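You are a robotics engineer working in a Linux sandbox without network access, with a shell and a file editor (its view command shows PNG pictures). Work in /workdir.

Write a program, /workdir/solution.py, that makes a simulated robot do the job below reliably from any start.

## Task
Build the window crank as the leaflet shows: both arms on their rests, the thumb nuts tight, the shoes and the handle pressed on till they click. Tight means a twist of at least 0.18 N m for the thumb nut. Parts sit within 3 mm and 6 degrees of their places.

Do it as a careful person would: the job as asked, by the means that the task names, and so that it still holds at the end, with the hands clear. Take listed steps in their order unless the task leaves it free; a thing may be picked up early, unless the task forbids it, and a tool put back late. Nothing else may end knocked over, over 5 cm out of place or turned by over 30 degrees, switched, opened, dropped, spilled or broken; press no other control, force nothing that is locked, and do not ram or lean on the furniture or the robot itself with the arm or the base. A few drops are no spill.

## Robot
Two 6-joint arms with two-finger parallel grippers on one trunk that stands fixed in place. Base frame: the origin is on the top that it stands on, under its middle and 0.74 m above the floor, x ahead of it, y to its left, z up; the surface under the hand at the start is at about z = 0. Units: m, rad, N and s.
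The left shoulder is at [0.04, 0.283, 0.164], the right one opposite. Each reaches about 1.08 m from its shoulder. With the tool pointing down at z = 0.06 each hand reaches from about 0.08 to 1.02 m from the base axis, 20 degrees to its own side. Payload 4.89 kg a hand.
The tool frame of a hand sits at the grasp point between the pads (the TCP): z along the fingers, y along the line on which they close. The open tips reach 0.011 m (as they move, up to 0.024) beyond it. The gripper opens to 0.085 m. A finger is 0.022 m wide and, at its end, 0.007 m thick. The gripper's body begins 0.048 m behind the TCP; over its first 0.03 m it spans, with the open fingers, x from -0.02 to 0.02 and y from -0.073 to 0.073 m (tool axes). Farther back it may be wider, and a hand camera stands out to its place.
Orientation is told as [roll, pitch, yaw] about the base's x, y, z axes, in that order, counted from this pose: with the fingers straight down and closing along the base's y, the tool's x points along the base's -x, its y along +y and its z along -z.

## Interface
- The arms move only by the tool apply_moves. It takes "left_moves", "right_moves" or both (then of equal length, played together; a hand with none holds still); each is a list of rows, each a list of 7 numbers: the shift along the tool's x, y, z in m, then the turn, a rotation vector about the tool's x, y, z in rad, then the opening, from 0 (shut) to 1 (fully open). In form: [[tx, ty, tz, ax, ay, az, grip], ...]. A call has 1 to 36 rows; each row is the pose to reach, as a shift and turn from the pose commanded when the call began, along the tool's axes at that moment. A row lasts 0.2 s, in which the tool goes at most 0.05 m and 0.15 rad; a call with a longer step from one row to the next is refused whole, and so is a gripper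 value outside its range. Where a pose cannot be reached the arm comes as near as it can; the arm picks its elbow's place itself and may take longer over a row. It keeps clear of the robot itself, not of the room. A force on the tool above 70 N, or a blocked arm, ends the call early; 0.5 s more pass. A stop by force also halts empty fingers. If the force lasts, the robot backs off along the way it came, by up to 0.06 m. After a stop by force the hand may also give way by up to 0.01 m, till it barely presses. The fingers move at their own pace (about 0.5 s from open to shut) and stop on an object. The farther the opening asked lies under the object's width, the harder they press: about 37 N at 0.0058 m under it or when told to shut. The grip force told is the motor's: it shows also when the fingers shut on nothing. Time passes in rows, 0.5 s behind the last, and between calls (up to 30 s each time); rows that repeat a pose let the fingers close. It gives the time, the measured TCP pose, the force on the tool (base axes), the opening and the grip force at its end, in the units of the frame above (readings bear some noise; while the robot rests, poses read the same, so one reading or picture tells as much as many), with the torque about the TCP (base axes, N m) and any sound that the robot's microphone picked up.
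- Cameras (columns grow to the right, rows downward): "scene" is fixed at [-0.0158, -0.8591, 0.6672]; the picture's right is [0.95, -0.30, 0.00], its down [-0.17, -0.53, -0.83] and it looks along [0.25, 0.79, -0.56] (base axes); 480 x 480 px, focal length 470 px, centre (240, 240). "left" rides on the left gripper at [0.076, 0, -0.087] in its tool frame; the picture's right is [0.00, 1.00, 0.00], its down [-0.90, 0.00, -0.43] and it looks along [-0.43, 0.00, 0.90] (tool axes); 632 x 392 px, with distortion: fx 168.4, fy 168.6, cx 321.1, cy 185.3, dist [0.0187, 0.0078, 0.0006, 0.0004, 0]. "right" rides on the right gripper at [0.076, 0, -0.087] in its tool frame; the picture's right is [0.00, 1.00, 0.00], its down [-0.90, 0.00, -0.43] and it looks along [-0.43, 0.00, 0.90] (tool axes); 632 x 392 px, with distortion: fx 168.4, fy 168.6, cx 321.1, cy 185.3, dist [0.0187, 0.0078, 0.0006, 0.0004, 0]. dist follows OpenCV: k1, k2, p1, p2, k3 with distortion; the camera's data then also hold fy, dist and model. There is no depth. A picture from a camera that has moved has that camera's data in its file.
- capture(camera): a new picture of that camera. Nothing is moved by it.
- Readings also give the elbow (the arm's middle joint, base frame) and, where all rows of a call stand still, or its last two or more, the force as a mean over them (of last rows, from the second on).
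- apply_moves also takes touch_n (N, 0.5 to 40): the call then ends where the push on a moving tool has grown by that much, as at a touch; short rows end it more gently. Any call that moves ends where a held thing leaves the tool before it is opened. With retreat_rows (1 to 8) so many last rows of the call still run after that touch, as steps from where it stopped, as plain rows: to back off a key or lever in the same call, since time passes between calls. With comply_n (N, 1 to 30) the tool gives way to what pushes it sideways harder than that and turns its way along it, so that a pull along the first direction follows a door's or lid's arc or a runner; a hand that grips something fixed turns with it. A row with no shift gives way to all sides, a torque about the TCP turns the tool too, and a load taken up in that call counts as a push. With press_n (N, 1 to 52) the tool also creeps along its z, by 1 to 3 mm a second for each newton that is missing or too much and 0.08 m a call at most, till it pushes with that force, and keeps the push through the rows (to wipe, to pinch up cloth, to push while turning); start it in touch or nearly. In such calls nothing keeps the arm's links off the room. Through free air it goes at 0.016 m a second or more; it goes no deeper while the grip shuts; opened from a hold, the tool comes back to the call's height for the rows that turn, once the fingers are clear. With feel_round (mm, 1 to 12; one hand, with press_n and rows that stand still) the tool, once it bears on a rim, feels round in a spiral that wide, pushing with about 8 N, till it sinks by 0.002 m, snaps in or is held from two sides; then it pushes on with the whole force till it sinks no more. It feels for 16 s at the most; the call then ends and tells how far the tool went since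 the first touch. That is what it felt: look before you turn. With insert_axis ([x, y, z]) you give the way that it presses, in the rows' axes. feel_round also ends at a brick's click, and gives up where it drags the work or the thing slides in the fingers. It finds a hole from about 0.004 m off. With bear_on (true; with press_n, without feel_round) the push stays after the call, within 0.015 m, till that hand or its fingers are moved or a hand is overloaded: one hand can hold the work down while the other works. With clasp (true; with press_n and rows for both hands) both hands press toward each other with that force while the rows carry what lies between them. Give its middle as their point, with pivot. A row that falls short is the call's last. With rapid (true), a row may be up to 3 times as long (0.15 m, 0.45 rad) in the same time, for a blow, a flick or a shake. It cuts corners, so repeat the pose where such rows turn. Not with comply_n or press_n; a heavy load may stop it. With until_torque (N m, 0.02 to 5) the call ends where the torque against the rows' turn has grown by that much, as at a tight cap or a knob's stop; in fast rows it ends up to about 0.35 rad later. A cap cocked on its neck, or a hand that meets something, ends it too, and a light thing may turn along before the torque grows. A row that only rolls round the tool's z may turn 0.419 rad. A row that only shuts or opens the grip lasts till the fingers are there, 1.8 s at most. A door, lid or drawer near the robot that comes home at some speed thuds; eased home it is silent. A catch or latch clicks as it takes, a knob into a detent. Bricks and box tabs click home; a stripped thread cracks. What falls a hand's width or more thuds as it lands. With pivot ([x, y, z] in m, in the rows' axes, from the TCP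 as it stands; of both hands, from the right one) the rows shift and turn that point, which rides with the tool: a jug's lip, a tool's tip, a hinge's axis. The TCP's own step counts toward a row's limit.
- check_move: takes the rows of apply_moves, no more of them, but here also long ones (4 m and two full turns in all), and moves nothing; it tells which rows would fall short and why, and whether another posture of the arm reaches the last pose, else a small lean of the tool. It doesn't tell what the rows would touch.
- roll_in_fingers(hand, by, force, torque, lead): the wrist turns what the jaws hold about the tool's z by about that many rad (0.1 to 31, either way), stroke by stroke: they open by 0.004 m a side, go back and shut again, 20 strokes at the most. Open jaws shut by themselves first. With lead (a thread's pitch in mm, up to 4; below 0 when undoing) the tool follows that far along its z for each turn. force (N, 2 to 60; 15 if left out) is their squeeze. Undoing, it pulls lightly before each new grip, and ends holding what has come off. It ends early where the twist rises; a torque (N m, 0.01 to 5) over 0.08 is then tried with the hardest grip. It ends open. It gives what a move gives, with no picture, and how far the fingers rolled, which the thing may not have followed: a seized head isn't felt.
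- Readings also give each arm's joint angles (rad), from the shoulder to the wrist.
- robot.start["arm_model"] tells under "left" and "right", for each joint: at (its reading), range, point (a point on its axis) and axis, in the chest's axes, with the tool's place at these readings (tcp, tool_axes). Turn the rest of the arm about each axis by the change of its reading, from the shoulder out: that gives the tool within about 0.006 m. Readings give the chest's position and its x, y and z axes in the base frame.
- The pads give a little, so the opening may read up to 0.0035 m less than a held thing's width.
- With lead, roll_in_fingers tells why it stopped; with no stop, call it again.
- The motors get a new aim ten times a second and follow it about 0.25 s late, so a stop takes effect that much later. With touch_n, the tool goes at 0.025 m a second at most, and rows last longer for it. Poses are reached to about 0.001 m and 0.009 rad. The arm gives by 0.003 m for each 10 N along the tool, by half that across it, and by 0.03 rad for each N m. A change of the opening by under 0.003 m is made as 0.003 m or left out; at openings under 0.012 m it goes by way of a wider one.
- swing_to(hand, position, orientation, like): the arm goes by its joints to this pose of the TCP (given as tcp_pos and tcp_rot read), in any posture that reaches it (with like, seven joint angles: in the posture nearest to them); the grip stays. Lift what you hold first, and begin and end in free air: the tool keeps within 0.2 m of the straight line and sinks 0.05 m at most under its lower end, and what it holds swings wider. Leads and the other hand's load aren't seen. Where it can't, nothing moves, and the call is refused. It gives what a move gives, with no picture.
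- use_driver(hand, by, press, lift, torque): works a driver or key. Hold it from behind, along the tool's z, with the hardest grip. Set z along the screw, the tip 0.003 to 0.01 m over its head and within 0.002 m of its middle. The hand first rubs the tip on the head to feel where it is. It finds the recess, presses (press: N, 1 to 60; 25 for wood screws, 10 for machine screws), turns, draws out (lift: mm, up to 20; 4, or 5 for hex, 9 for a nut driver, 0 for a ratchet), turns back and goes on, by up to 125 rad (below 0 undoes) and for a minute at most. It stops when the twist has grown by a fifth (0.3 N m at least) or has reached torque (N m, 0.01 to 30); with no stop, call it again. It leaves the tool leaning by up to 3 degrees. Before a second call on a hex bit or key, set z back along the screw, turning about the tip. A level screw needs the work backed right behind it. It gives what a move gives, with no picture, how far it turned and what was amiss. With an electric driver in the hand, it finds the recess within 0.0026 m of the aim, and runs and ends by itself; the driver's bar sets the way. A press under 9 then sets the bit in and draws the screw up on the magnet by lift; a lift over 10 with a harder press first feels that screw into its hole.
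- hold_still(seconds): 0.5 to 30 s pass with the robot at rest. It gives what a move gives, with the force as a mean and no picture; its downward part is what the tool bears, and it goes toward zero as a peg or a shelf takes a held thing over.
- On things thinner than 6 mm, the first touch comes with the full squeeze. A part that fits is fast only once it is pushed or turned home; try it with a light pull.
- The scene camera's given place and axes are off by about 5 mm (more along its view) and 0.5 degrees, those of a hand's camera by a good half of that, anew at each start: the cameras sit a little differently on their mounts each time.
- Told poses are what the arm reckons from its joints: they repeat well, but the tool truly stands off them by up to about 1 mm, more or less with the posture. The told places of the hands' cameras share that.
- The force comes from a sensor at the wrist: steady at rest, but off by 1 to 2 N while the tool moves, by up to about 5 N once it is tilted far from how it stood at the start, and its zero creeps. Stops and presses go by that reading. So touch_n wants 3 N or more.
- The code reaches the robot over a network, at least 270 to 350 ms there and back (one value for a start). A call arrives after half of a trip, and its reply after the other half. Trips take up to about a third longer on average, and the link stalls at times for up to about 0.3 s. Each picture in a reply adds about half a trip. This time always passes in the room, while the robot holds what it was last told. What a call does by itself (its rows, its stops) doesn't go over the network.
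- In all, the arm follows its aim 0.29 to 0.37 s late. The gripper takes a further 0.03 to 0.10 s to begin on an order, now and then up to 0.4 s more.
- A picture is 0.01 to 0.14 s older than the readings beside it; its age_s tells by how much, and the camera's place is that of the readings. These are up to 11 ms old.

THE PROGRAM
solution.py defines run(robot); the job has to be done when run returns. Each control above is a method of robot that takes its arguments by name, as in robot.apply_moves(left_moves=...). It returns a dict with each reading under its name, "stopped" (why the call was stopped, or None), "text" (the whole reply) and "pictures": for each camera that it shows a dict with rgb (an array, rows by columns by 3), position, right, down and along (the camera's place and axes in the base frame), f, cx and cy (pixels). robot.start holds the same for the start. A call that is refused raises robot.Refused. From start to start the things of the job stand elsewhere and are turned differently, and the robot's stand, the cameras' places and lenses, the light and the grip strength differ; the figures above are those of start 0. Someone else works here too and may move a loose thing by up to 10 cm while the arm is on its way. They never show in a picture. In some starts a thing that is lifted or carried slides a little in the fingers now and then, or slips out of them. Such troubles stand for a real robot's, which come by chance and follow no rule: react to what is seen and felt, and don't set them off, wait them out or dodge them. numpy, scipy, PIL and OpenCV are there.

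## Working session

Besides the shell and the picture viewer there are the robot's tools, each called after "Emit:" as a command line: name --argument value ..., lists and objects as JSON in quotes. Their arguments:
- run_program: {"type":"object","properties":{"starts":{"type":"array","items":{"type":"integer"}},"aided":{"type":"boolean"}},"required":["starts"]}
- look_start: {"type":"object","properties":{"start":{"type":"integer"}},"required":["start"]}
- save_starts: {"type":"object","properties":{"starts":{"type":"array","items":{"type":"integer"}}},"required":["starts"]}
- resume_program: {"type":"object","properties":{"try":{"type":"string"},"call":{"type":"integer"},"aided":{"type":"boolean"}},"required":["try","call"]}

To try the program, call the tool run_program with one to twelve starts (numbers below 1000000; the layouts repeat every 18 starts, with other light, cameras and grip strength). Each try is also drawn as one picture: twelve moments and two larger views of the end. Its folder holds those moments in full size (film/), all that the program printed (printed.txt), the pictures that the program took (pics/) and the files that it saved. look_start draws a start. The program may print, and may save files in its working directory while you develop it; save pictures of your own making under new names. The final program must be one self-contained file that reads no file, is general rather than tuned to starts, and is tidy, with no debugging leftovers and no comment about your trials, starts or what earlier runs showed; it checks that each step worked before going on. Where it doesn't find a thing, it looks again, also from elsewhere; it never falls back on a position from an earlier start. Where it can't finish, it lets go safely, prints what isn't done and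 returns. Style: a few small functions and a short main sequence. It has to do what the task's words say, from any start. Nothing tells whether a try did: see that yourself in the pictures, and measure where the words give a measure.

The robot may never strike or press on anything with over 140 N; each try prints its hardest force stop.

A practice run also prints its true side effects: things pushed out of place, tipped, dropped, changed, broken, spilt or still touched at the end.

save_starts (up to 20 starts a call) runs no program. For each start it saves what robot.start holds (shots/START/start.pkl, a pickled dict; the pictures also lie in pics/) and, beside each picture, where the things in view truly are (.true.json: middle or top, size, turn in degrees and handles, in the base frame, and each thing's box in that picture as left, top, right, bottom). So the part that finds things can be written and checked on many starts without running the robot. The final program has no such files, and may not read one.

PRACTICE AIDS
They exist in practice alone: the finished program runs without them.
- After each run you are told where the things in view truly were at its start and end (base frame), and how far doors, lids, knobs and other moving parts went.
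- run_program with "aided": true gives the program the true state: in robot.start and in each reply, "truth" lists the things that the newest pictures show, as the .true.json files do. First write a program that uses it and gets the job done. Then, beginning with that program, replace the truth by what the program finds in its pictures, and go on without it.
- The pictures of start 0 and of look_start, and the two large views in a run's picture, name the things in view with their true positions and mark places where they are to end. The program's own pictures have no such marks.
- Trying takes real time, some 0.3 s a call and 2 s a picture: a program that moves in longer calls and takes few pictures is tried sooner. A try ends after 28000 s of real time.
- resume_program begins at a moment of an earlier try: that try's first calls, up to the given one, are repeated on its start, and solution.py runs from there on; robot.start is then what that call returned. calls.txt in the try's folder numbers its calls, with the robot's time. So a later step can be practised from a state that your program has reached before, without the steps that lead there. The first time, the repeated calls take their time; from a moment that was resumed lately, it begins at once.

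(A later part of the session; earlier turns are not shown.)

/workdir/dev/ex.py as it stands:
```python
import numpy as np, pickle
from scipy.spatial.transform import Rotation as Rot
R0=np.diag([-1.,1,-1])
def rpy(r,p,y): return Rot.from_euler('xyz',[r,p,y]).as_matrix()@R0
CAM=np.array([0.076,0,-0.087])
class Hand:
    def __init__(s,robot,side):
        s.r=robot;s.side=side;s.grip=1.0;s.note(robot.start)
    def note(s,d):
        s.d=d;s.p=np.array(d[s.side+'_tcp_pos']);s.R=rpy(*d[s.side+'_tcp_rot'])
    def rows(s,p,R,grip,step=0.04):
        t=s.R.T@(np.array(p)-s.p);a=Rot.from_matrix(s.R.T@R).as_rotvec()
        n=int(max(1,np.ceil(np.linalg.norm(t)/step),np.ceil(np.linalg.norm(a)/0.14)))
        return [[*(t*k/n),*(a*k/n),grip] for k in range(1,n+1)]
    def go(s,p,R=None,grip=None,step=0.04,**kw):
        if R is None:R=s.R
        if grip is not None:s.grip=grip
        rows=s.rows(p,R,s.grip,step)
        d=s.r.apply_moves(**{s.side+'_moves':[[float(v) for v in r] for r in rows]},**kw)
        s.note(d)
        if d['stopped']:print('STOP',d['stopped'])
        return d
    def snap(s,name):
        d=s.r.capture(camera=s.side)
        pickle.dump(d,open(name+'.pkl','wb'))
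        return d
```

```bash
cd /workdir; cat > dev/v.py <<'E'
import pickle,numpy as np,cv2
def load(p):
    d=pickle.load(open(p,'rb'));return list(d['pictures'].values())[0]
def proj(c,P):
    Q=(np.asarray(P,float)-c['position'])@np.array([c['right'],c['down'],c['along']]).T
    x=Q[...,0]/Q[...,2];y=Q[...,1]/Q[...,2]
    k1,k2,p1,p2,k3=c.get('dist',np.zeros(5));r2=x*x+y*y
    g=1+k1*r2+k2*r2**2+k3*r2**3
    xd=x*g+2*p1*x*y+p2*(r2+2*x*x);yd=y*g+p1*(r2+2*y*y)+2*p2*x*y
    return np.stack([c['f']*xd+c['cx'],c.get('fy',c['f'])*yd+c['cy']],-1)
def ortho(c,o,u,v,w,h,res,off=-0.5):
    a=(np.arange(w)-w/2+.5)*res;b=(np.arange(h)-h/2+.5)*res
    P=np.array(o)+a[None,:,None]*np.array(u)+b[:,None,None]*np.array(v)
    m=(proj(c,P)+off).astype(np.float32)
    return cv2.remap(c['rgb'],m[...,0],m[...,1],cv2.INTER_CUBIC)
def save(n,im): cv2.imwrite(n,im[...,::-1] if im.ndim==3 else im)
E
python3 - <<'E'
exec(open('dev/v.py').read())
ims=[load(f'runs/003_start0/leaf{k}.pkl')['rgb'][::-1,::-1] for k in (1,2)]
im=np.vstack([i[100:392] for i in ims])
save('/tmp/a.png',cv2.resize(im,None,fx=2.2,fy=2.2,interpolation=cv2.INTER_CUBIC))
E
```

```text
(no output)
```

View /tmp/a.png

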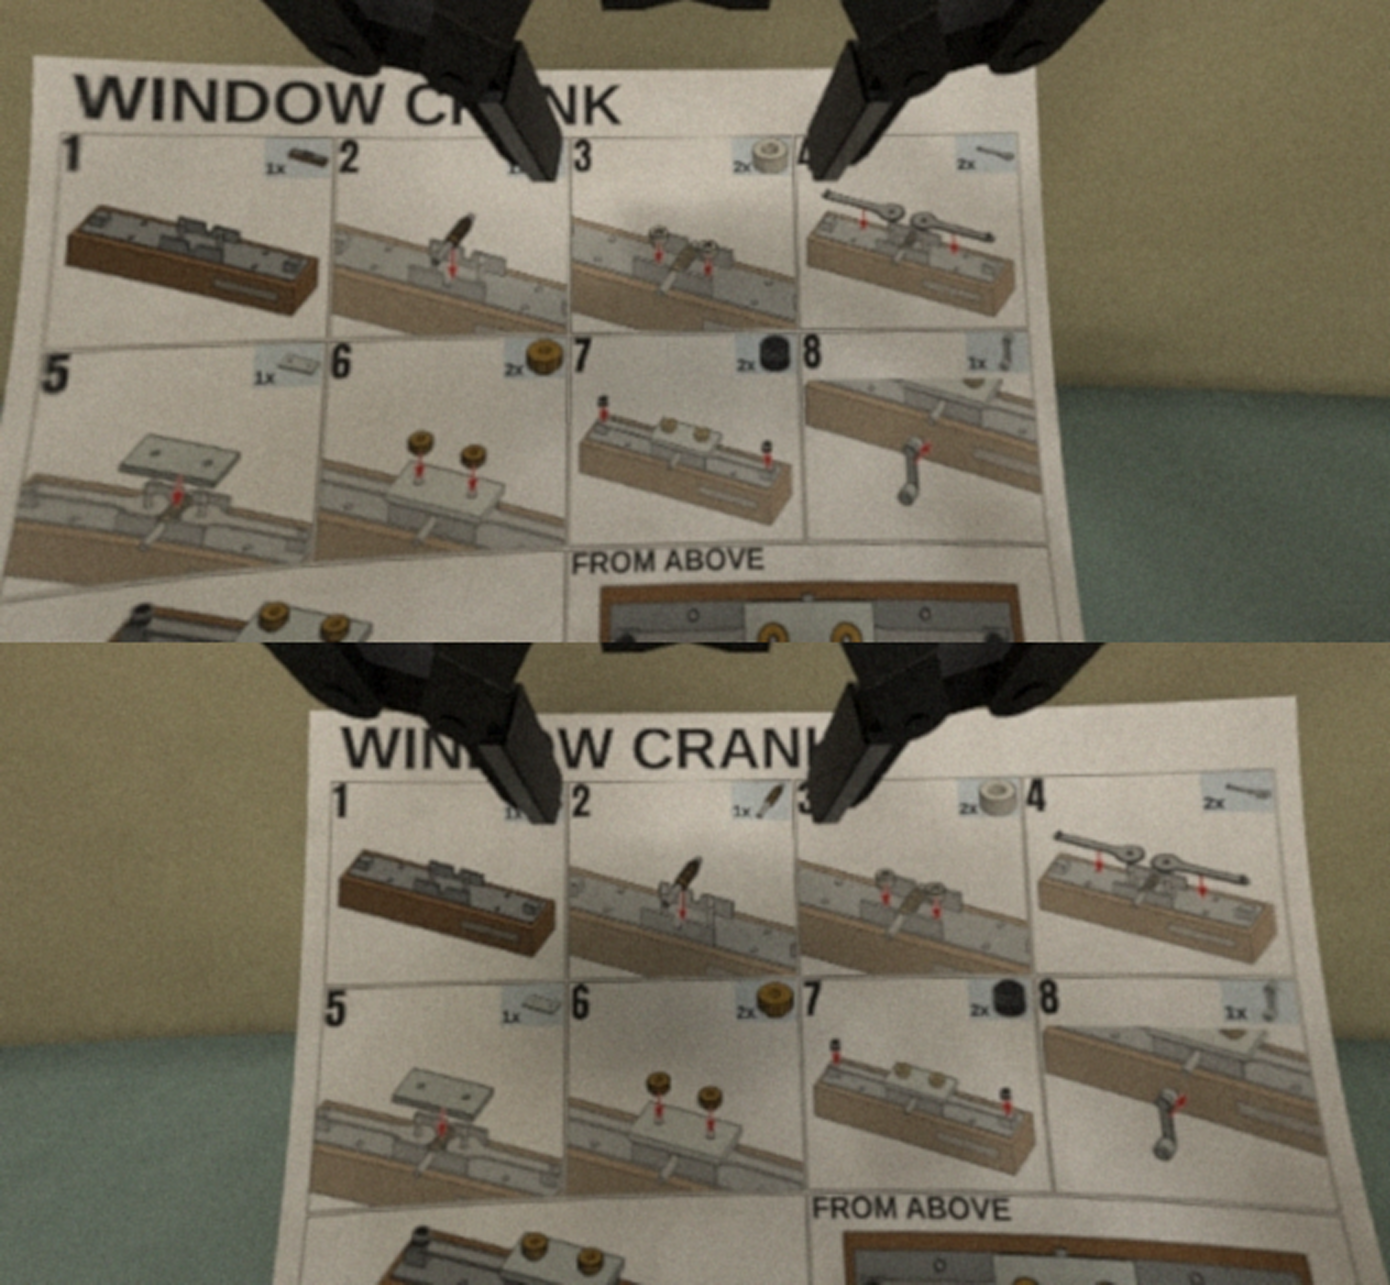

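```bash
cd /workdir; python3 - <<'E'
exec(open('dev/v.py').read())
a=load(f'runs/003_start0/leaf11.pkl')['rgb'][::-1,::-1]
b=load(f'runs/003_start0/leaf9.pkl')['rgb'][::-1,::-1]
a=load(f'runs/003_start0/leaf10.pkl')['rgb'][::-1,::-1]
im=np.vstack([a[230:392,170:620],b[230:392,30:480]])
im=np.clip(im*1.4,0,255).astype(np.uint8)
save('/tmp/a.png',cv2.resize(im,None,fx=3,fy=3,interpolation=cv2.INTER_CUBIC))
E
```

```text
(no output)
```

View /tmp/a.png

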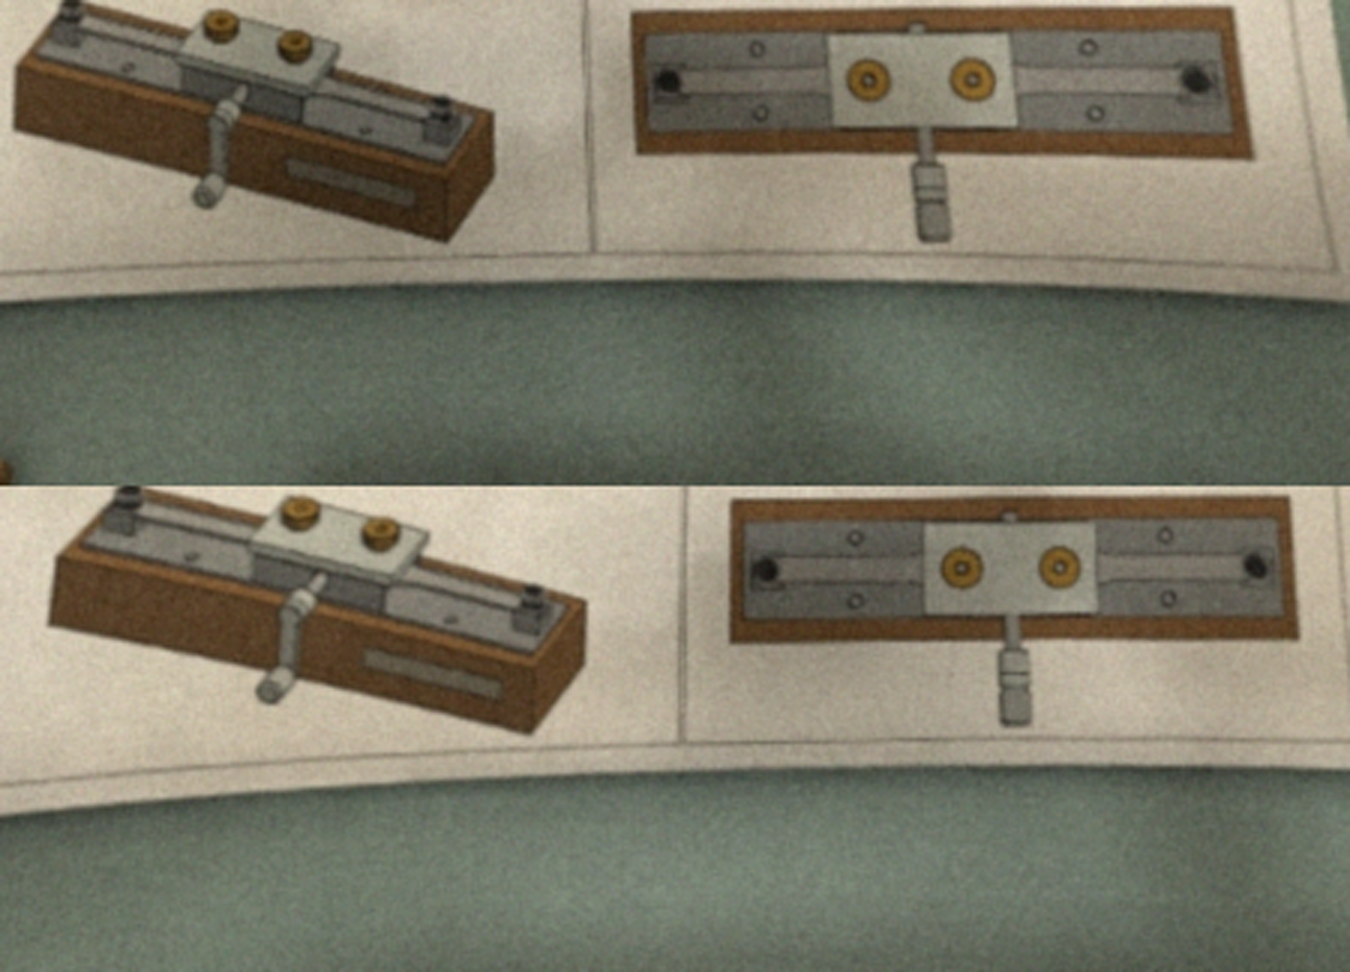

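```bash
cd /workdir; cat dev/ex.py > solution.py; cat >> solution.py <<'E'
def run(robot):
    R=Hand(robot,'right');L=Hand(robot,'left')
    print(robot.start['truth'][:2] if isinstance(robot.start['truth'],list) else robot.start['truth'])
    def view(H,name,tgt,yaw,pitch,dist,ang):
        # camera at dist from tgt, target seen ang from the tool axis
        Rm=rpy(0,pitch,yaw)
        ray=Rm@np.array([-np.sin(ang),0,np.cos(ang)])
        cam=np.array(tgt)-ray*dist
        p=cam-Rm@CAM
        H.go(p,Rm,step=0.05)
        d=H.snap(name); print(name,np.round(p,3),H.p)
        return d
    L.go([0.35,0.35,0.37])
    R.go([0.35,-0.1,0.3])
    d=view(R,'b0',[0.333,-0.049,0.07],0,0,0.2,0.1)
    print(d.keys());print(d.get('truth'))
    view(R,'b1',[0.333,-0.049,0.07],0,0,0.11,0.0)
    view(R,'b2',[0.333,-0.049,0.08],0,-0.6,0.15,0.3)
    R.go([0.35,-0.1,0.25],rpy(0,0,0))
    view(R,'b3',[0.333,-0.049,0.08],1.57,-0.6,0.15,0.1)
    view(R,'b4',[0.333,-0.2,0.08],1.57,-0.3,0.13,0.1)
    view(R,'b5',[0.333,-0.2,0.08],0,-0.6,0.15,0.3)
    R.go([0.35,-0.25,0.25],rpy(0,0,0))
    view(R,'w0',[0.3,-0.33,0.02],0,0,0.25,0.1)
    view(R,'w1',[0.355,-0.285,0.025],0,0,0.12,0.0)
    view(R,'w2',[0.355,-0.285,0.025],0,-0.6,0.14,0.0)
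    R.go([0.35,-0.3,0.15],rpy(0,0,0))
    view(R,'w3',[0.355,-0.285,0.025],1.57,-0.6,0.15,0.0)
    R.go([0.35,-0.3,0.15],rpy(0,0,0))
    view(R,'c0',[0.365,-0.437,0.02],0,0,0.13,0.0)
    view(R,'c1',[0.365,-0.437,0.02],1.57,-0.7,0.16,0.0)
    view(R,'n0',[0.442,-0.339,0.01],1.57,-0.6,0.14,0.0)
    R.go([0.3,-0.3,0.15],rpy(0,0,1.57))
    view(R,'h0',[0.169,-0.335,0.019],1.57,0,0.125,0.0)
    view(R,'h1',[0.169,-0.335,0.019],2.8,-0.5,0.15,0.0)
    R.go([0.35,-0.35,0.3],rpy(0,0,1.57))
    view(L,'g0',[0.26,0.272,0.02],0,0,0.25,0.1)
    view(L,'g1',[0.34,0.272,0.03],0,0,0.125,0.0)
    view(L,'g2',[0.34,0.272,0.03],0,-0.6,0.15,0.0)
    L.go([0.35,0.3,0.15],rpy(0,0,0))
    view(L,'g3',[0.305,0.3,0.03],-1.57,-0.7,0.16,0.0)
    view(L,'g4',[0.281,0.162,0.011],-1.57,0,0.2,0.0)
    view(L,'s0',[0.125,0.25,0.016],-1.57,0,0.125,0.0)
E
```

```text
(no output)
```

Emit:
run_program --starts '[0]' --aided true

```text
start 0: the program ran to its end; ended at 75 s after 51 calls; force stops 0; side effects: none; picture: runs/004_start0/film.png
truly, at the start (base frame, m): crank operator base middle [0.333, -0.049, 0.056], turned -90.0 degrees; bushing middle [0.281, 0.162, 0.011], turned 177.0 degrees; gear arm middle [0.308, 0.315, 0.028], turned 177.0 degrees; bushing middle [0.318, 0.367, 0.011], turned -97.0 degrees; gear arm middle [0.303, 0.225, 0.028], turned 177.0 degrees; worm shaft middle [0.355, -0.285, 0.025], turned -90.0 degrees; gear cover middle [0.365, -0.437, 0.015], turned 161.0 degrees; thumb nut middle [0.265, -0.441, 0.009], turned 176.0 degrees; thumb nut middle [0.442, -0.339, 0.009], turned -85.0 degrees; crank handle middle [0.169, -0.335, 0.019], turned -21.0 degrees; leaflet middle [0.535, 0.03, 0.133], turned -89.0 degrees; gear parts board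 middle [0.262, 0.272, 0.011], turned -93.0 degrees
truly, at the end (base frame, m): crank operator base middle [0.333, -0.049, 0.056], turned -90.0 degrees; bushing middle [0.281, 0.162, 0.011], turned 177.0 degrees; gear arm middle [0.308, 0.315, 0.028], turned 177.0 degrees; bushing middle [0.318, 0.367, 0.011], turned -97.0 degrees; gear arm middle [0.303, 0.225, 0.028], turned 177.0 degrees; worm shaft middle [0.355, -0.285, 0.025], turned -90.0 degrees; gear cover middle [0.365, -0.437, 0.015], turned 161.0 degrees; slide shoe middle [0.129, 0.294, 0.016], turned 75.0 degrees; thumb nut middle [0.265, -0.441, 0.009], turned 176.0 degrees; slide shoe middle [0.12, 0.19, 0.016], turned 132.0 degrees; thumb nut middle [0.442, -0.339, 0.009], turned -85.0 degrees; crank handle middle [0.169, -0.335, 0.019], turned -21.0 degrees; gear parts board middle [0.262, 0.272, 0.011], turned -93.0 degrees; worm parts board middle [0.28, -0.335, 0.013], turned -90.0 degrees; leaflet middle [0.535, 0.03, 0.133], turned -89.0 degrees
, 0.021, 0.012], 'yaw': -97.0, 'tilt': 36, 'foot_top_z': [0.0, 0.023]}, {'name': 'gear arm', 'centre': [0.303, 0.225, 0.028], 'size': [0.157, 0.043, 0.014], 'yaw': 177.0, 'tilt': 0, 'foot_top_z': [0.021, 0.035]}, {'name': 'worm shaft', 'centre': [0.355, -0.285, 0.025], 'size': [0.016, 0.016, 0.102], 'yaw': -90.0, 'tilt': 90, 'foot_top_z': [0.017, 0.033]}, {'name': 'gear cover', 'centre': [0.365, -0.437, 0.015], 'size': [0.112, 0.058, 0.018], 'yaw': 161.0, 'tilt': 17, 'foot_top_z': [-0.007, 0.036]}, {'name': 'thumb nut', 'centre': [0.265, -0.441, 0.009], 'size': [0.025, 0.025, 0.017], 'yaw': 176.0, 'tilt': 0, 'foot_top_z': [0.0, 0.017]}, {'name': 'thumb nut', 'centre': [0.442, -0.339, 0.009], 'size': [0.025, 0.025, 0.017], 'yaw': -85.0, 'tilt': 0, 'foot_top_z':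 [0.0, 0.017]}, {'name': 'crank handle', 'centre': [0.169, -0.335, 0.019], 'size': [0.019, 0.072, 0.046], 'yaw': -21.0, 'tilt': 90, 'foot_top_z': [0.009, 0.028]}, {'name': 'leaflet', 'centre': [0.535, 0.03, 0.133], 'size': [0.42, 0.193, 0.265], 'yaw': -89.0, 'tilt': 0, 'foot_top_z': [0.0, 0.265]}, {'name': 'worm parts board', 'centre': [0.28, -0.335, 0.013], 'size': [0.18, 0.29, 0.026], 'yaw': -90.0, 'tilt': 0, 'foot_top_z': [0.0, 0.026]}, {'name': 'gear parts board', 'centre': [0.262, 0.272, 0.011], 'size': [0.18, 0.29, 0.021], 'yaw': -93.0, 'tilt': 0, 'foot_top_z': [0.0, 0.021]}, {'name': 'faucet body', 'centre': [0.35, 0.64, 0.071], 'size': [0.3, 0.12, 0.142], 'yaw': -90.0, 'tilt': 0, 'foot_top_z': [0.0, 0.142]}]
b1 [ 0.409 -0.049  0.093] [ 0.4097 -0.0486  0.0933]
b2 [ 0.327 -0.049  0.144] [ 0.3268 -0.0502  0.1441]
b3 [ 0.333 -0.034  0.166] [ 0.3332 -0.0335  0.1661]
b4 [ 0.333 -0.152  0.139] [ 0.3332 -0.1519  0.1387]
b5 [ 0.327 -0.2    0.144] [ 0.3277 -0.2     0.1443]
w0 [ 0.351 -0.33   0.182] [ 0.3508 -0.3296  0.1821]
w1 [ 0.431 -0.285  0.058] [ 0.4313 -0.2851  0.0576]
w2 [ 0.388 -0.285  0.112] [ 0.391  -0.2857  0.1083]
w3 [ 0.355 -0.258  0.12 ] [ 0.355  -0.2578  0.1198]
c0 [ 0.441 -0.437  0.063] [ 0.4406 -0.4364  0.0618]
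c1 [ 0.365 -0.426  0.125] [ 0.3645 -0.4255  0.1248]
n0 [ 0.442 -0.306  0.097] [ 0.4414 -0.3056  0.096 ]
h0 [ 0.169 -0.259  0.057] [ 0.2083 -0.2717  0.0858]
h1 [ 0.135 -0.323  0.111] [ 0.2084 -0.2717  0.0859]
g0 [0.311 0.272 0.182] [0.3096 0.2726 0.1813]
g1 [0.416 0.272 0.068] [0.4163 0.2722 0.0676]
g2 [0.367 0.272 0.125] [0.3699 0.2722 0.121 ]
g3 [0.305 0.289 0.135] [0.3086 0.2889 0.1351]
g4 [0.281 0.086 0.124] [0.2807 0.0859 0.124 ]
s0 [0.125 0.174 0.054] [0.1248 0.1746 0.0537]
```

```bash
cd /workdir; cat >> dev/v.py <<'E'
def crop(c,P,w,h,z,gain=1.0):
    u,v=proj(c,P)
    im=cv2.getRectSubPix(c['rgb'],(w,h),(float(u),float(v)))[::-1,::-1]
    im=np.clip(im*gain,0,255).astype(np.uint8)
    return cv2.resize(im,None,fx=z,fy=z,interpolation=cv2.INTER_CUBIC)
def grid(ims,n):
    while len(ims)%n: ims.append(ims[0]*0)
    return np.vstack([np.hstack(ims[i:i+n]) for i in range(0,len(ims),n)])
E
python3 - <<'E'
exec(open('dev/v.py').read())
L=lambda n:load(f'runs/004_start0/{n}.pkl')
B=[0.333,-0.049,0.08]
save('/tmp/a.png',grid([crop(L('b1'),B,200,130,3.5),crop(L('b2'),B,200,130,3.5),crop(L('b3'),B,200,130,3.5),crop(L('b4'),[0.333,-0.19,0.08],200,130,3.5),crop(L('b5'),[0.333,-0.17,0.06],200,130,3.5),crop(L('b0'),B,400,260,1.75)],2))
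E
```

```text
(no output)
```

View /tmp/a.png

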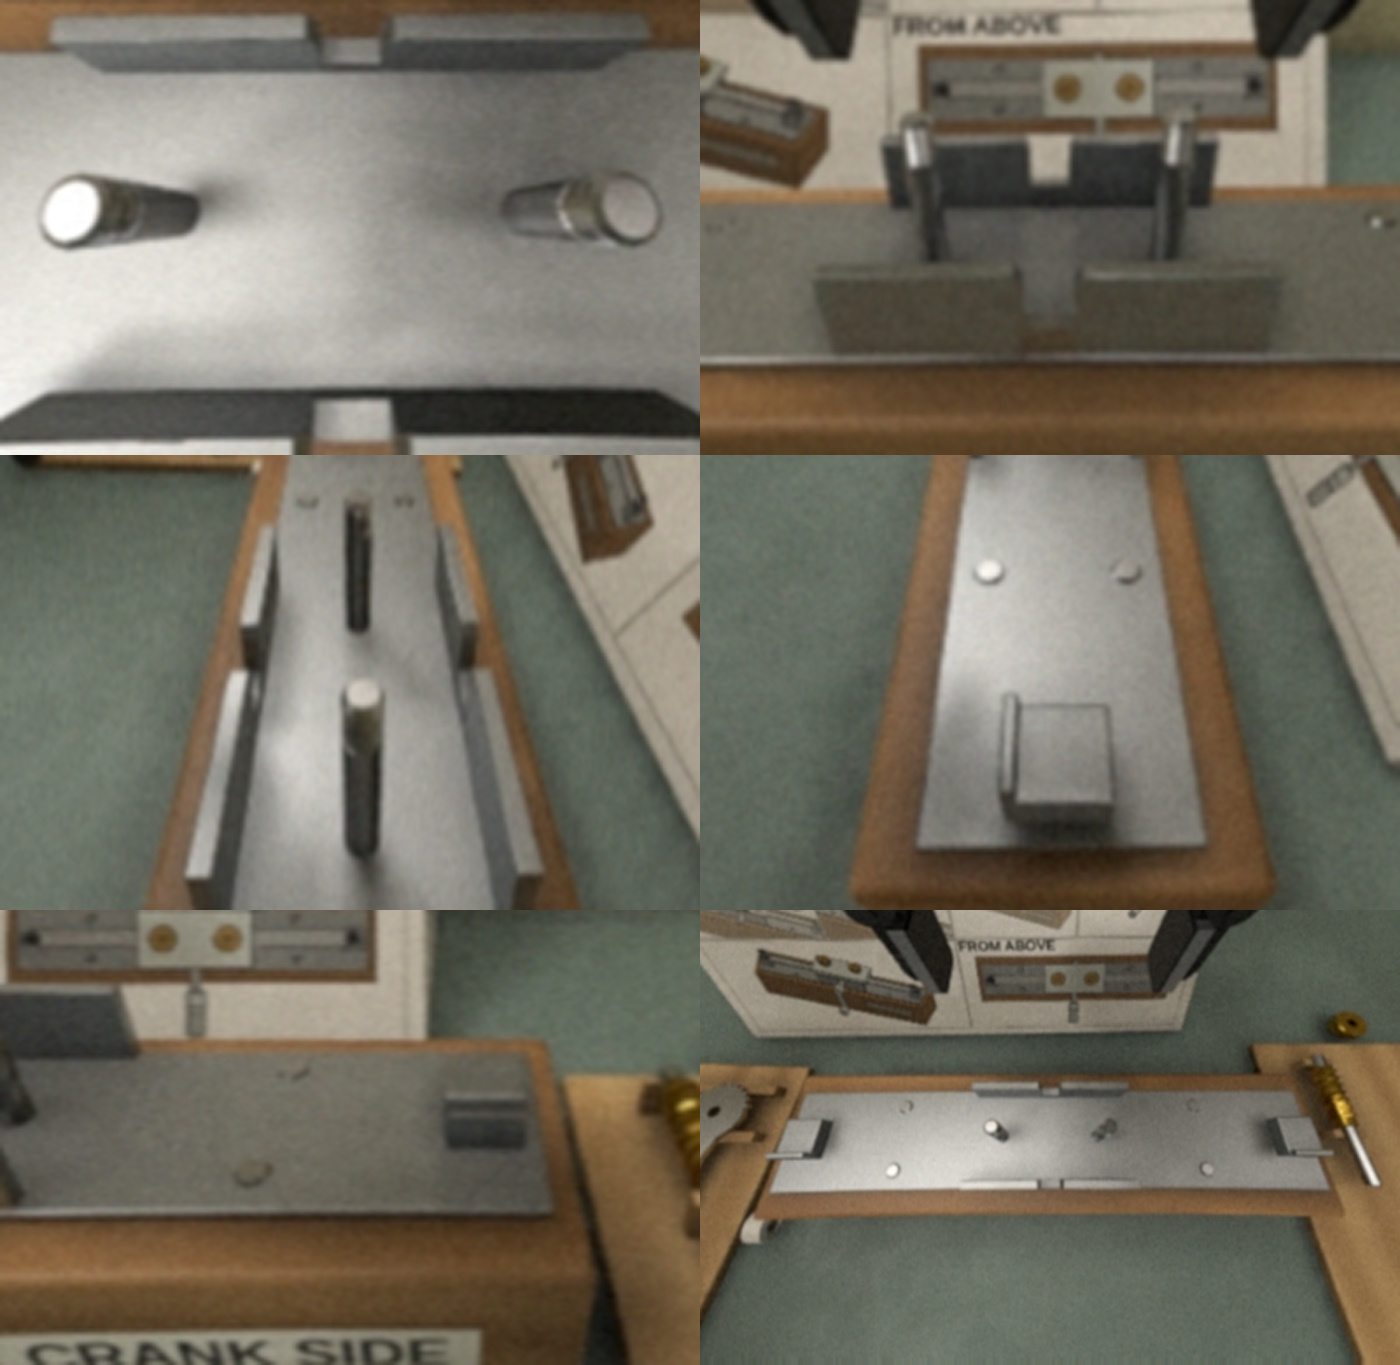

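```bash
cd /workdir; python3 - <<'E'
exec(open('dev/v.py').read())
L=lambda n:load(f'runs/004_start0/{n}.pkl')
W=[0.355,-0.285,0.025];C=[0.365,-0.437,0.02];H=[0.169,-0.335,0.019]
f=lambda n,P,w=200,z=2.3:crop(L(n),P,w,w,460/w,1.2)
save('/tmp/a.png',grid([f('w1',W),f('w2',W,115),f('w3',W,160),f('c0',C,230),f('c1',C,160),f('n0',[0.442,-0.339,0.01],50),f('h0',H,160),f('c1',[0.442,-0.339,0.01],50),f('w0',H,115)],3))
G=[0.305,0.27,0.03]
save('/tmp/b.png',grid([crop(L('g1'),G,350,250,2),crop(L('g2'),G,280,200,2.5),crop(L('g3'),G,280,200,2.5),crop(L('s0'),[0.125,0.25,0.016],280,200,2.5)],2))
E
```

```text
(no output)
```

View /tmp/a.png

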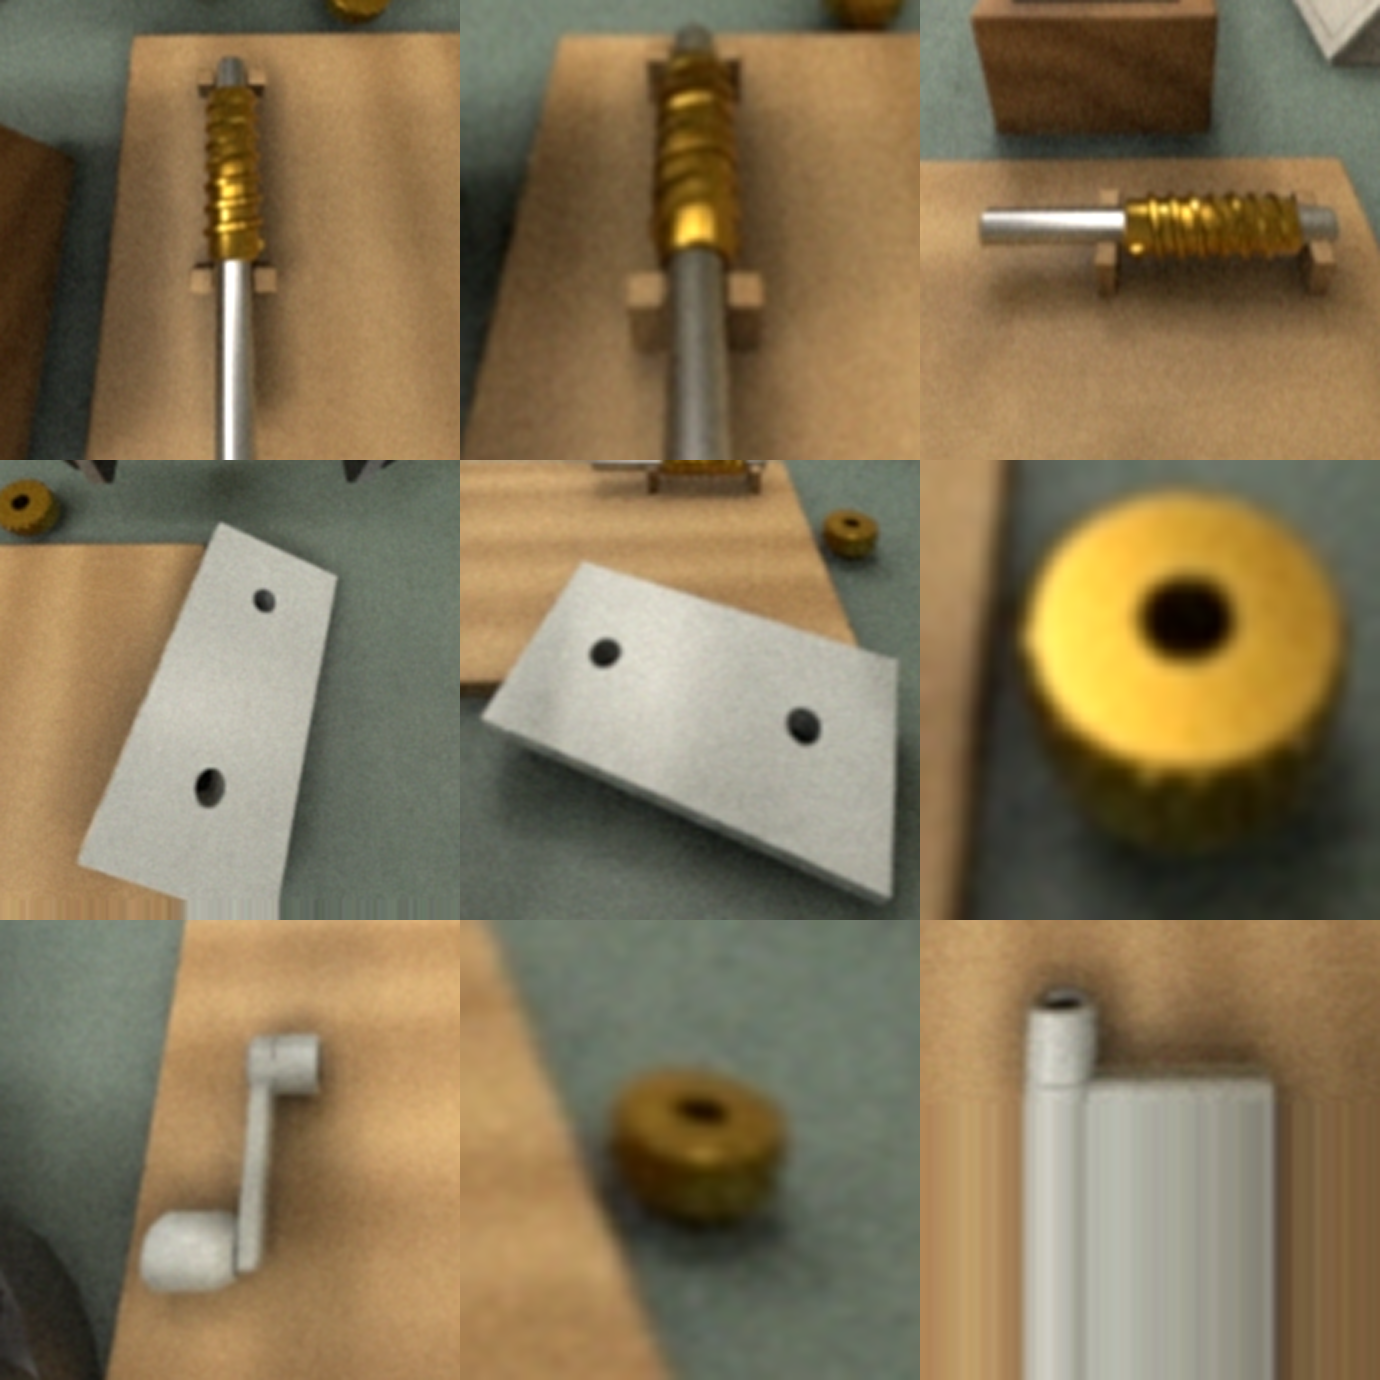

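View /tmp/b.png

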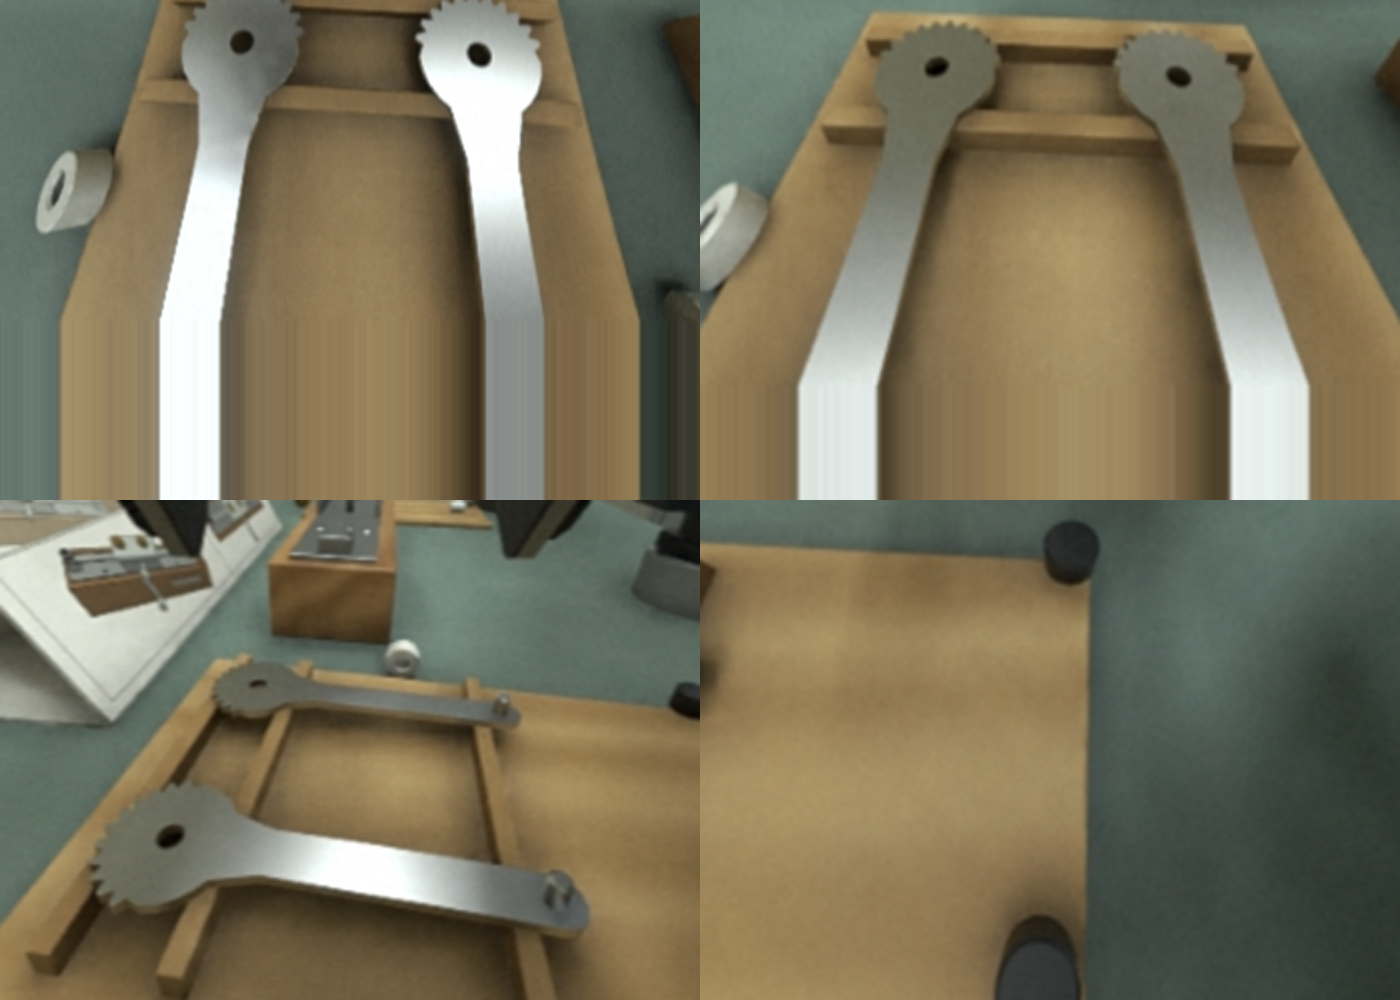

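```bash
cd /workdir; cat > dev/ba.py <<'E'
import pickle,glob,sys,numpy as np,cv2,itertools
from scipy.optimize import least_squares
from scipy.spatial.transform import Rotation as Rot
exec(open('/workdir/dev/v.py').read())
def axes(c):
    A=np.array([c['right'],c['down'],c['along']]).T;u,_,v=np.linalg.svd(A);return u@v
def und(c,px):
    K=np.array([[c['f'],0,c['cx']],[0,c['fy'],c['cy']],[0,0,1]])
    q=cv2.undistortPointsIter(px.reshape(-1,1,2).astype(float),K,c['dist'],None,None,(3,50,1e-9)).reshape(-1,2)
    return np.c_[q,np.ones(len(q))]
def matches(cs):
    sift=cv2.SIFT_create(contrastThreshold=0.02);F=[]
    for c in cs:
        g=cv2.cvtColor(c['rgb'],cv2.COLOR_RGB2GRAY)
        k,d=sift.detectAndCompute(g,None);F.append((np.array([p.pt for p in k])-0.25,d))
    out=[]
    for i,j in itertools.combinations(range(len(cs)),2):
        if np.linalg.norm(cs[i]['position']-cs[j]['position'])<0.02: continue
        m=[a for a,b in cv2.BFMatcher().knnMatch(F[i][1],F[j][1],k=2) if a.distance<0.75*b.distance]
        if len(m)<5:continue
        a=und(cs[i],F[i][0][[x.queryIdx for x in m]]);b=und(cs[j],F[j][0][[x.trainIdx for x in m]])
        out.append((i,j,a,b))
    return out
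def res(x,cs,M):
    dR=Rot.from_rotvec(x[3:6]).as_matrix();r=[]
    A=[axes(c) for c in cs];P=[c['position']+a@x[:3] for c,a in zip(cs,A)];A=[a@dR for a in A]
    for i,j,a,b in M:
        t=P[j]-P[i];u=a@A[i].T;v=b@A[j].T
        e=np.einsum('ij,ij->i',np.cross(t,u),v)
        n=np.hypot(np.linalg.norm((np.cross(t,u)@A[j])[:,:2],axis=1),np.linalg.norm((np.cross(t,v)@A[i])[:,:2],axis=1))
        r.append(168*e/n)
    return np.concatenate(r)
def cal(cs):
    M=matches(cs);x=np.zeros(6)
    for fs in (2,1,.4):
        s=least_squares(res,x,args=(cs,M),loss='cauchy',f_scale=fs,x_scale=1e-3);x=s.x
    r=res(x,cs,M);print(len(r),(abs(r)<1).sum(),np.median(abs(r[abs(r)<2])),'x',np.round(x*1e3,2),'sd',np.round(np.sqrt(np.diag(np.linalg.inv(s.jac.T@s.jac)))*.4e3,2))
    return x
if __name__=='__main__':
    ns='b0 b1 b2 b3 b4 b5 w0 w1 w2 w3 c0 c1 n0 h0'.split()
    cs=[load(f'runs/004_start0/{n}.pkl') for n in ns]
    cal(cs)
    cl=[load(f'runs/003_start0/leaf{n}.pkl') for n in range(12)]
    cal(cs+cl)
    cal([load(f'runs/004_start0/{n}.pkl') for n in 'g0 g1 g2 g3 g4 s0'.split()])
E
python3 dev/ba.py
```

```text
5261 844 0.3492918633400954 x [ 1.17  2.6  -6.54  3.96 -3.16  5.36] sd [0.15 0.26 0.19 0.66 0.53 0.33]
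37822 19032 0.17996214342905276 x [ 2.33  2.74 -6.03  7.26 -3.39  3.18] sd [0.07 0.1  0.05 0.11 0.09 0.04]
965 101 0.42188279097203235 x [ 12.9    7.45  -6.17   8.48  -1.91 -29.04] sd [0.22 0.47 0.68 0.82 0.72 1.55]
```

```bash
cd /workdir; python3 - <<'E'
import re
s=open('dev/ba.py').read()
s=s.replace("k,d=sift.detectAndCompute(g,None)","mk=np.zeros_like(g);mk[4:200]=255;k,d=sift.detectAndCompute(g,mk)")
s=s.replace("        out.append((i,j,a,b))","""        e=res(np.zeros(6),cs,[(i,j,a,b)]);ok=abs(e)<6
        if ok.sum()>=5 and ok.mean()>.5: out.append((i,j,a[ok],b[ok]))""")
open('dev/ba.py','w').write(s)
E
python3 dev/ba.py; python3 - <<'E'
exec(open('/workdir/dev/v.py').read())
exec(open('/workdir/dev/ex.py').read())
for s in range(4):
  d=pickle.load(open(f'/workdir/shots/{s}/start.pkl','rb'))
  for h in ('left','right'):
    c=d['pictures'][h];R=rpy(*d[h+'_tcp_rot']);p=np.array(d[h+'_tcp_pos'])
    print(np.round(R.T@(c['position']-p),4),np.round(R.T@c['right'],3),np.round(R.T@c['along'],3),c['f'],c['fy'],c['cx'],c['cy'],c['dist'])
save('/tmp/a.png',grid([pickle.load(open(f'/workdir/shots/{s}/start.pkl','rb'))['pictures'][h]['rgb'][::1,::1] for s in (2,3,5) for h in ('left','right')],2))
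E
```

```text
90 68 0.1974661584330064 x [-0.57  4.   -7.17  6.42  4.06  5.87] sd [ 4.77 11.07 12.58  2.56  1.82  0.93]
10147 9217 0.16335855512152075 x [ 2.13  2.27 -5.6   7.45 -3.17  3.26] sd [0.16 0.44 0.23 0.18 0.17 0.07]
21 17 0.23654650410616018 x [ -41.14  124.9  -132.21    5.55   45.43  -16.37] sd [ 8578433.15 19281778.19  5721898.2          nan         nan         nan]
[ 0.0766  0.0007 -0.0867] [-0.001  1.     0.   ] [-0.431 -0.001  0.902] 168.4 168.6 321.1 185.3 [0.0187 0.0078 0.0006 0.0004 0.    ]
[ 0.0761 -0.     -0.0863] [0. 1. 0.] [-0.43   0.     0.903] 168.4 168.6 321.1 185.3 [0.0187 0.0078 0.0006 0.0004 0.    ]
[ 0.0765  0.0008 -0.0864] [0.001 1.    0.   ] [-0.431  0.     0.903] 168.4 168.6 321.1 185.3 [0.0187 0.0078 0.0006 0.0004 0.    ]
[ 0.0761  0.0001 -0.0865] [0.001 1.    0.   ] [-0.43   0.     0.903] 168.4 168.6 321.1 185.3 [0.0187 0.0078 0.0006 0.0004 0.    ]
[ 0.076   0.0006 -0.0865] [-0.     1.    -0.001] [-0.43   0.001  0.902] 168.4 168.6 321.1 185.3 [0.0187 0.0078 0.0006 0.0004 0.    ]
[ 0.0764 -0.0003 -0.0867] [ 0.  1. -0.] [-0.43   0.     0.903] 168.4 168.6 321.1 185.3 [0.0187 0.0078 0.0006 0.0004 0.    ]
[ 0.076   0.0003 -0.0865] [0.002 1.    0.001] [-0.431  0.     0.903] 168.4 168.6 321.1 185.3 [0.0187 0.0078 0.0006 0.0004 0.    ]
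[ 0.0761 -0.0003 -0.0866] [0.002 1.    0.   ] [-0.431  0.     0.903] 168.4 168.6 321.1 185.3 [0.0187 0.0078 0.0006 0.0004 0.    ]/workdir/dev/ba.py:38: RuntimeWarning: invalid value encountered in sqrt
  r=res(x,cs,M);print(len(r),(abs(r)<1).sum(),np.median(abs(r[abs(r)<2])),'x',np.round(x*1e3,2),'sd',np.round(np.sqrt(np.diag(np.linalg.inv(s.jac.T@s.jac)))*.4e3,2))
```

View /tmp/a.png

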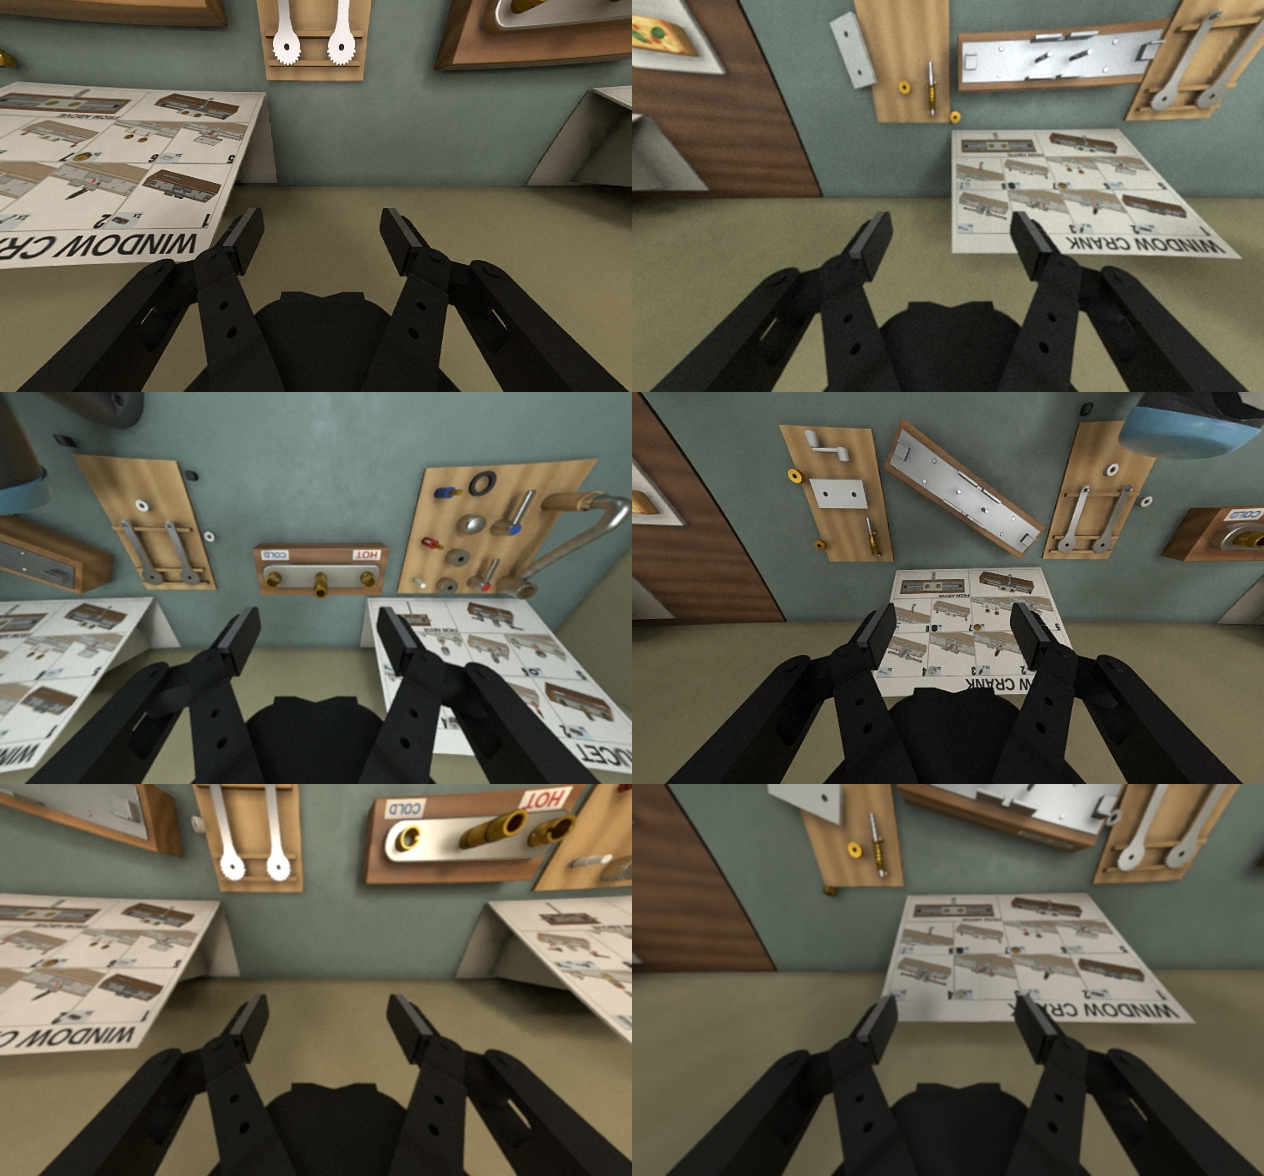

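```bash
cd /workdir; cat >> dev/v.py <<'E'
from scipy.spatial.transform import Rotation as Rot
def calib(c,x):
    c=dict(c);A=np.array([c['right'],c['down'],c['along']]).T;u,_,v=np.linalg.svd(A);A=u@v
    c['position']=c['position']+A@x[:3];A=A@Rot.from_rotvec(x[3:6]).as_matrix()
    c['right'],c['down'],c['along']=A.T;return c
def gridded(c,o,u,v,w,h,res=0.0002,gain=1.0,step=10):
    W=int(w/res);H=int(h/res)
    im=np.clip(ortho(c,o,u,v,W,H,res,0)*gain,0,255).astype(np.uint8)
    for k in range(-int(w*500/step),int(w*500/step)+1):
        x=int(W/2+k*step*.001/res);im[::4,min(x,W-1)]=(255,0,255);cv2.putText(im,str(k*step),(x+2,10),0,.35,(255,255,0))
    for k in range(-int(h*500/step),int(h*500/step)+1):
        y=int(H/2+k*step*.001/res);im[min(y,H-1),::4]=(255,0,255);cv2.putText(im,str(k*step),(0,y-2),0,.35,(255,255,0))
    return im
E
python3 - <<'E'
exec(open('dev/v.py').read())
x=np.array([2.13,2.27,-5.6,7.45,-3.17,3.26])*1e-3
L=lambda n:calib(load(f'runs/004_start0/{n}.pkl'),x)
X,Y,Z=np.eye(3);B=np.array([0.333,-0.049,0])
a=gridded(L('b2'),B+[0,0,.08],-Y,-Z,.14,.08,gain=1.3)
b=gridded(L('b2'),B+[-.03,0,.08],-Y,-Z,.14,.08,gain=1.3)
c=gridded(L('b1'),B+[0,0,.068],-Y,-X,.14,.08)
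d=gridded(L('b1'),B+[0,0,.09],-Y,-X,.14,.08)
e=gridded(L('b4'),B+[0,-.12,.068],-Y,-X,.14,.1)
f=gridded(L('b4'),B+[0,-.12,.08],-Y,-X,.14,.1)
save('/tmp/a.png',grid([a,b,c,d,e,f],2))
E
```

```text
(no output)
```

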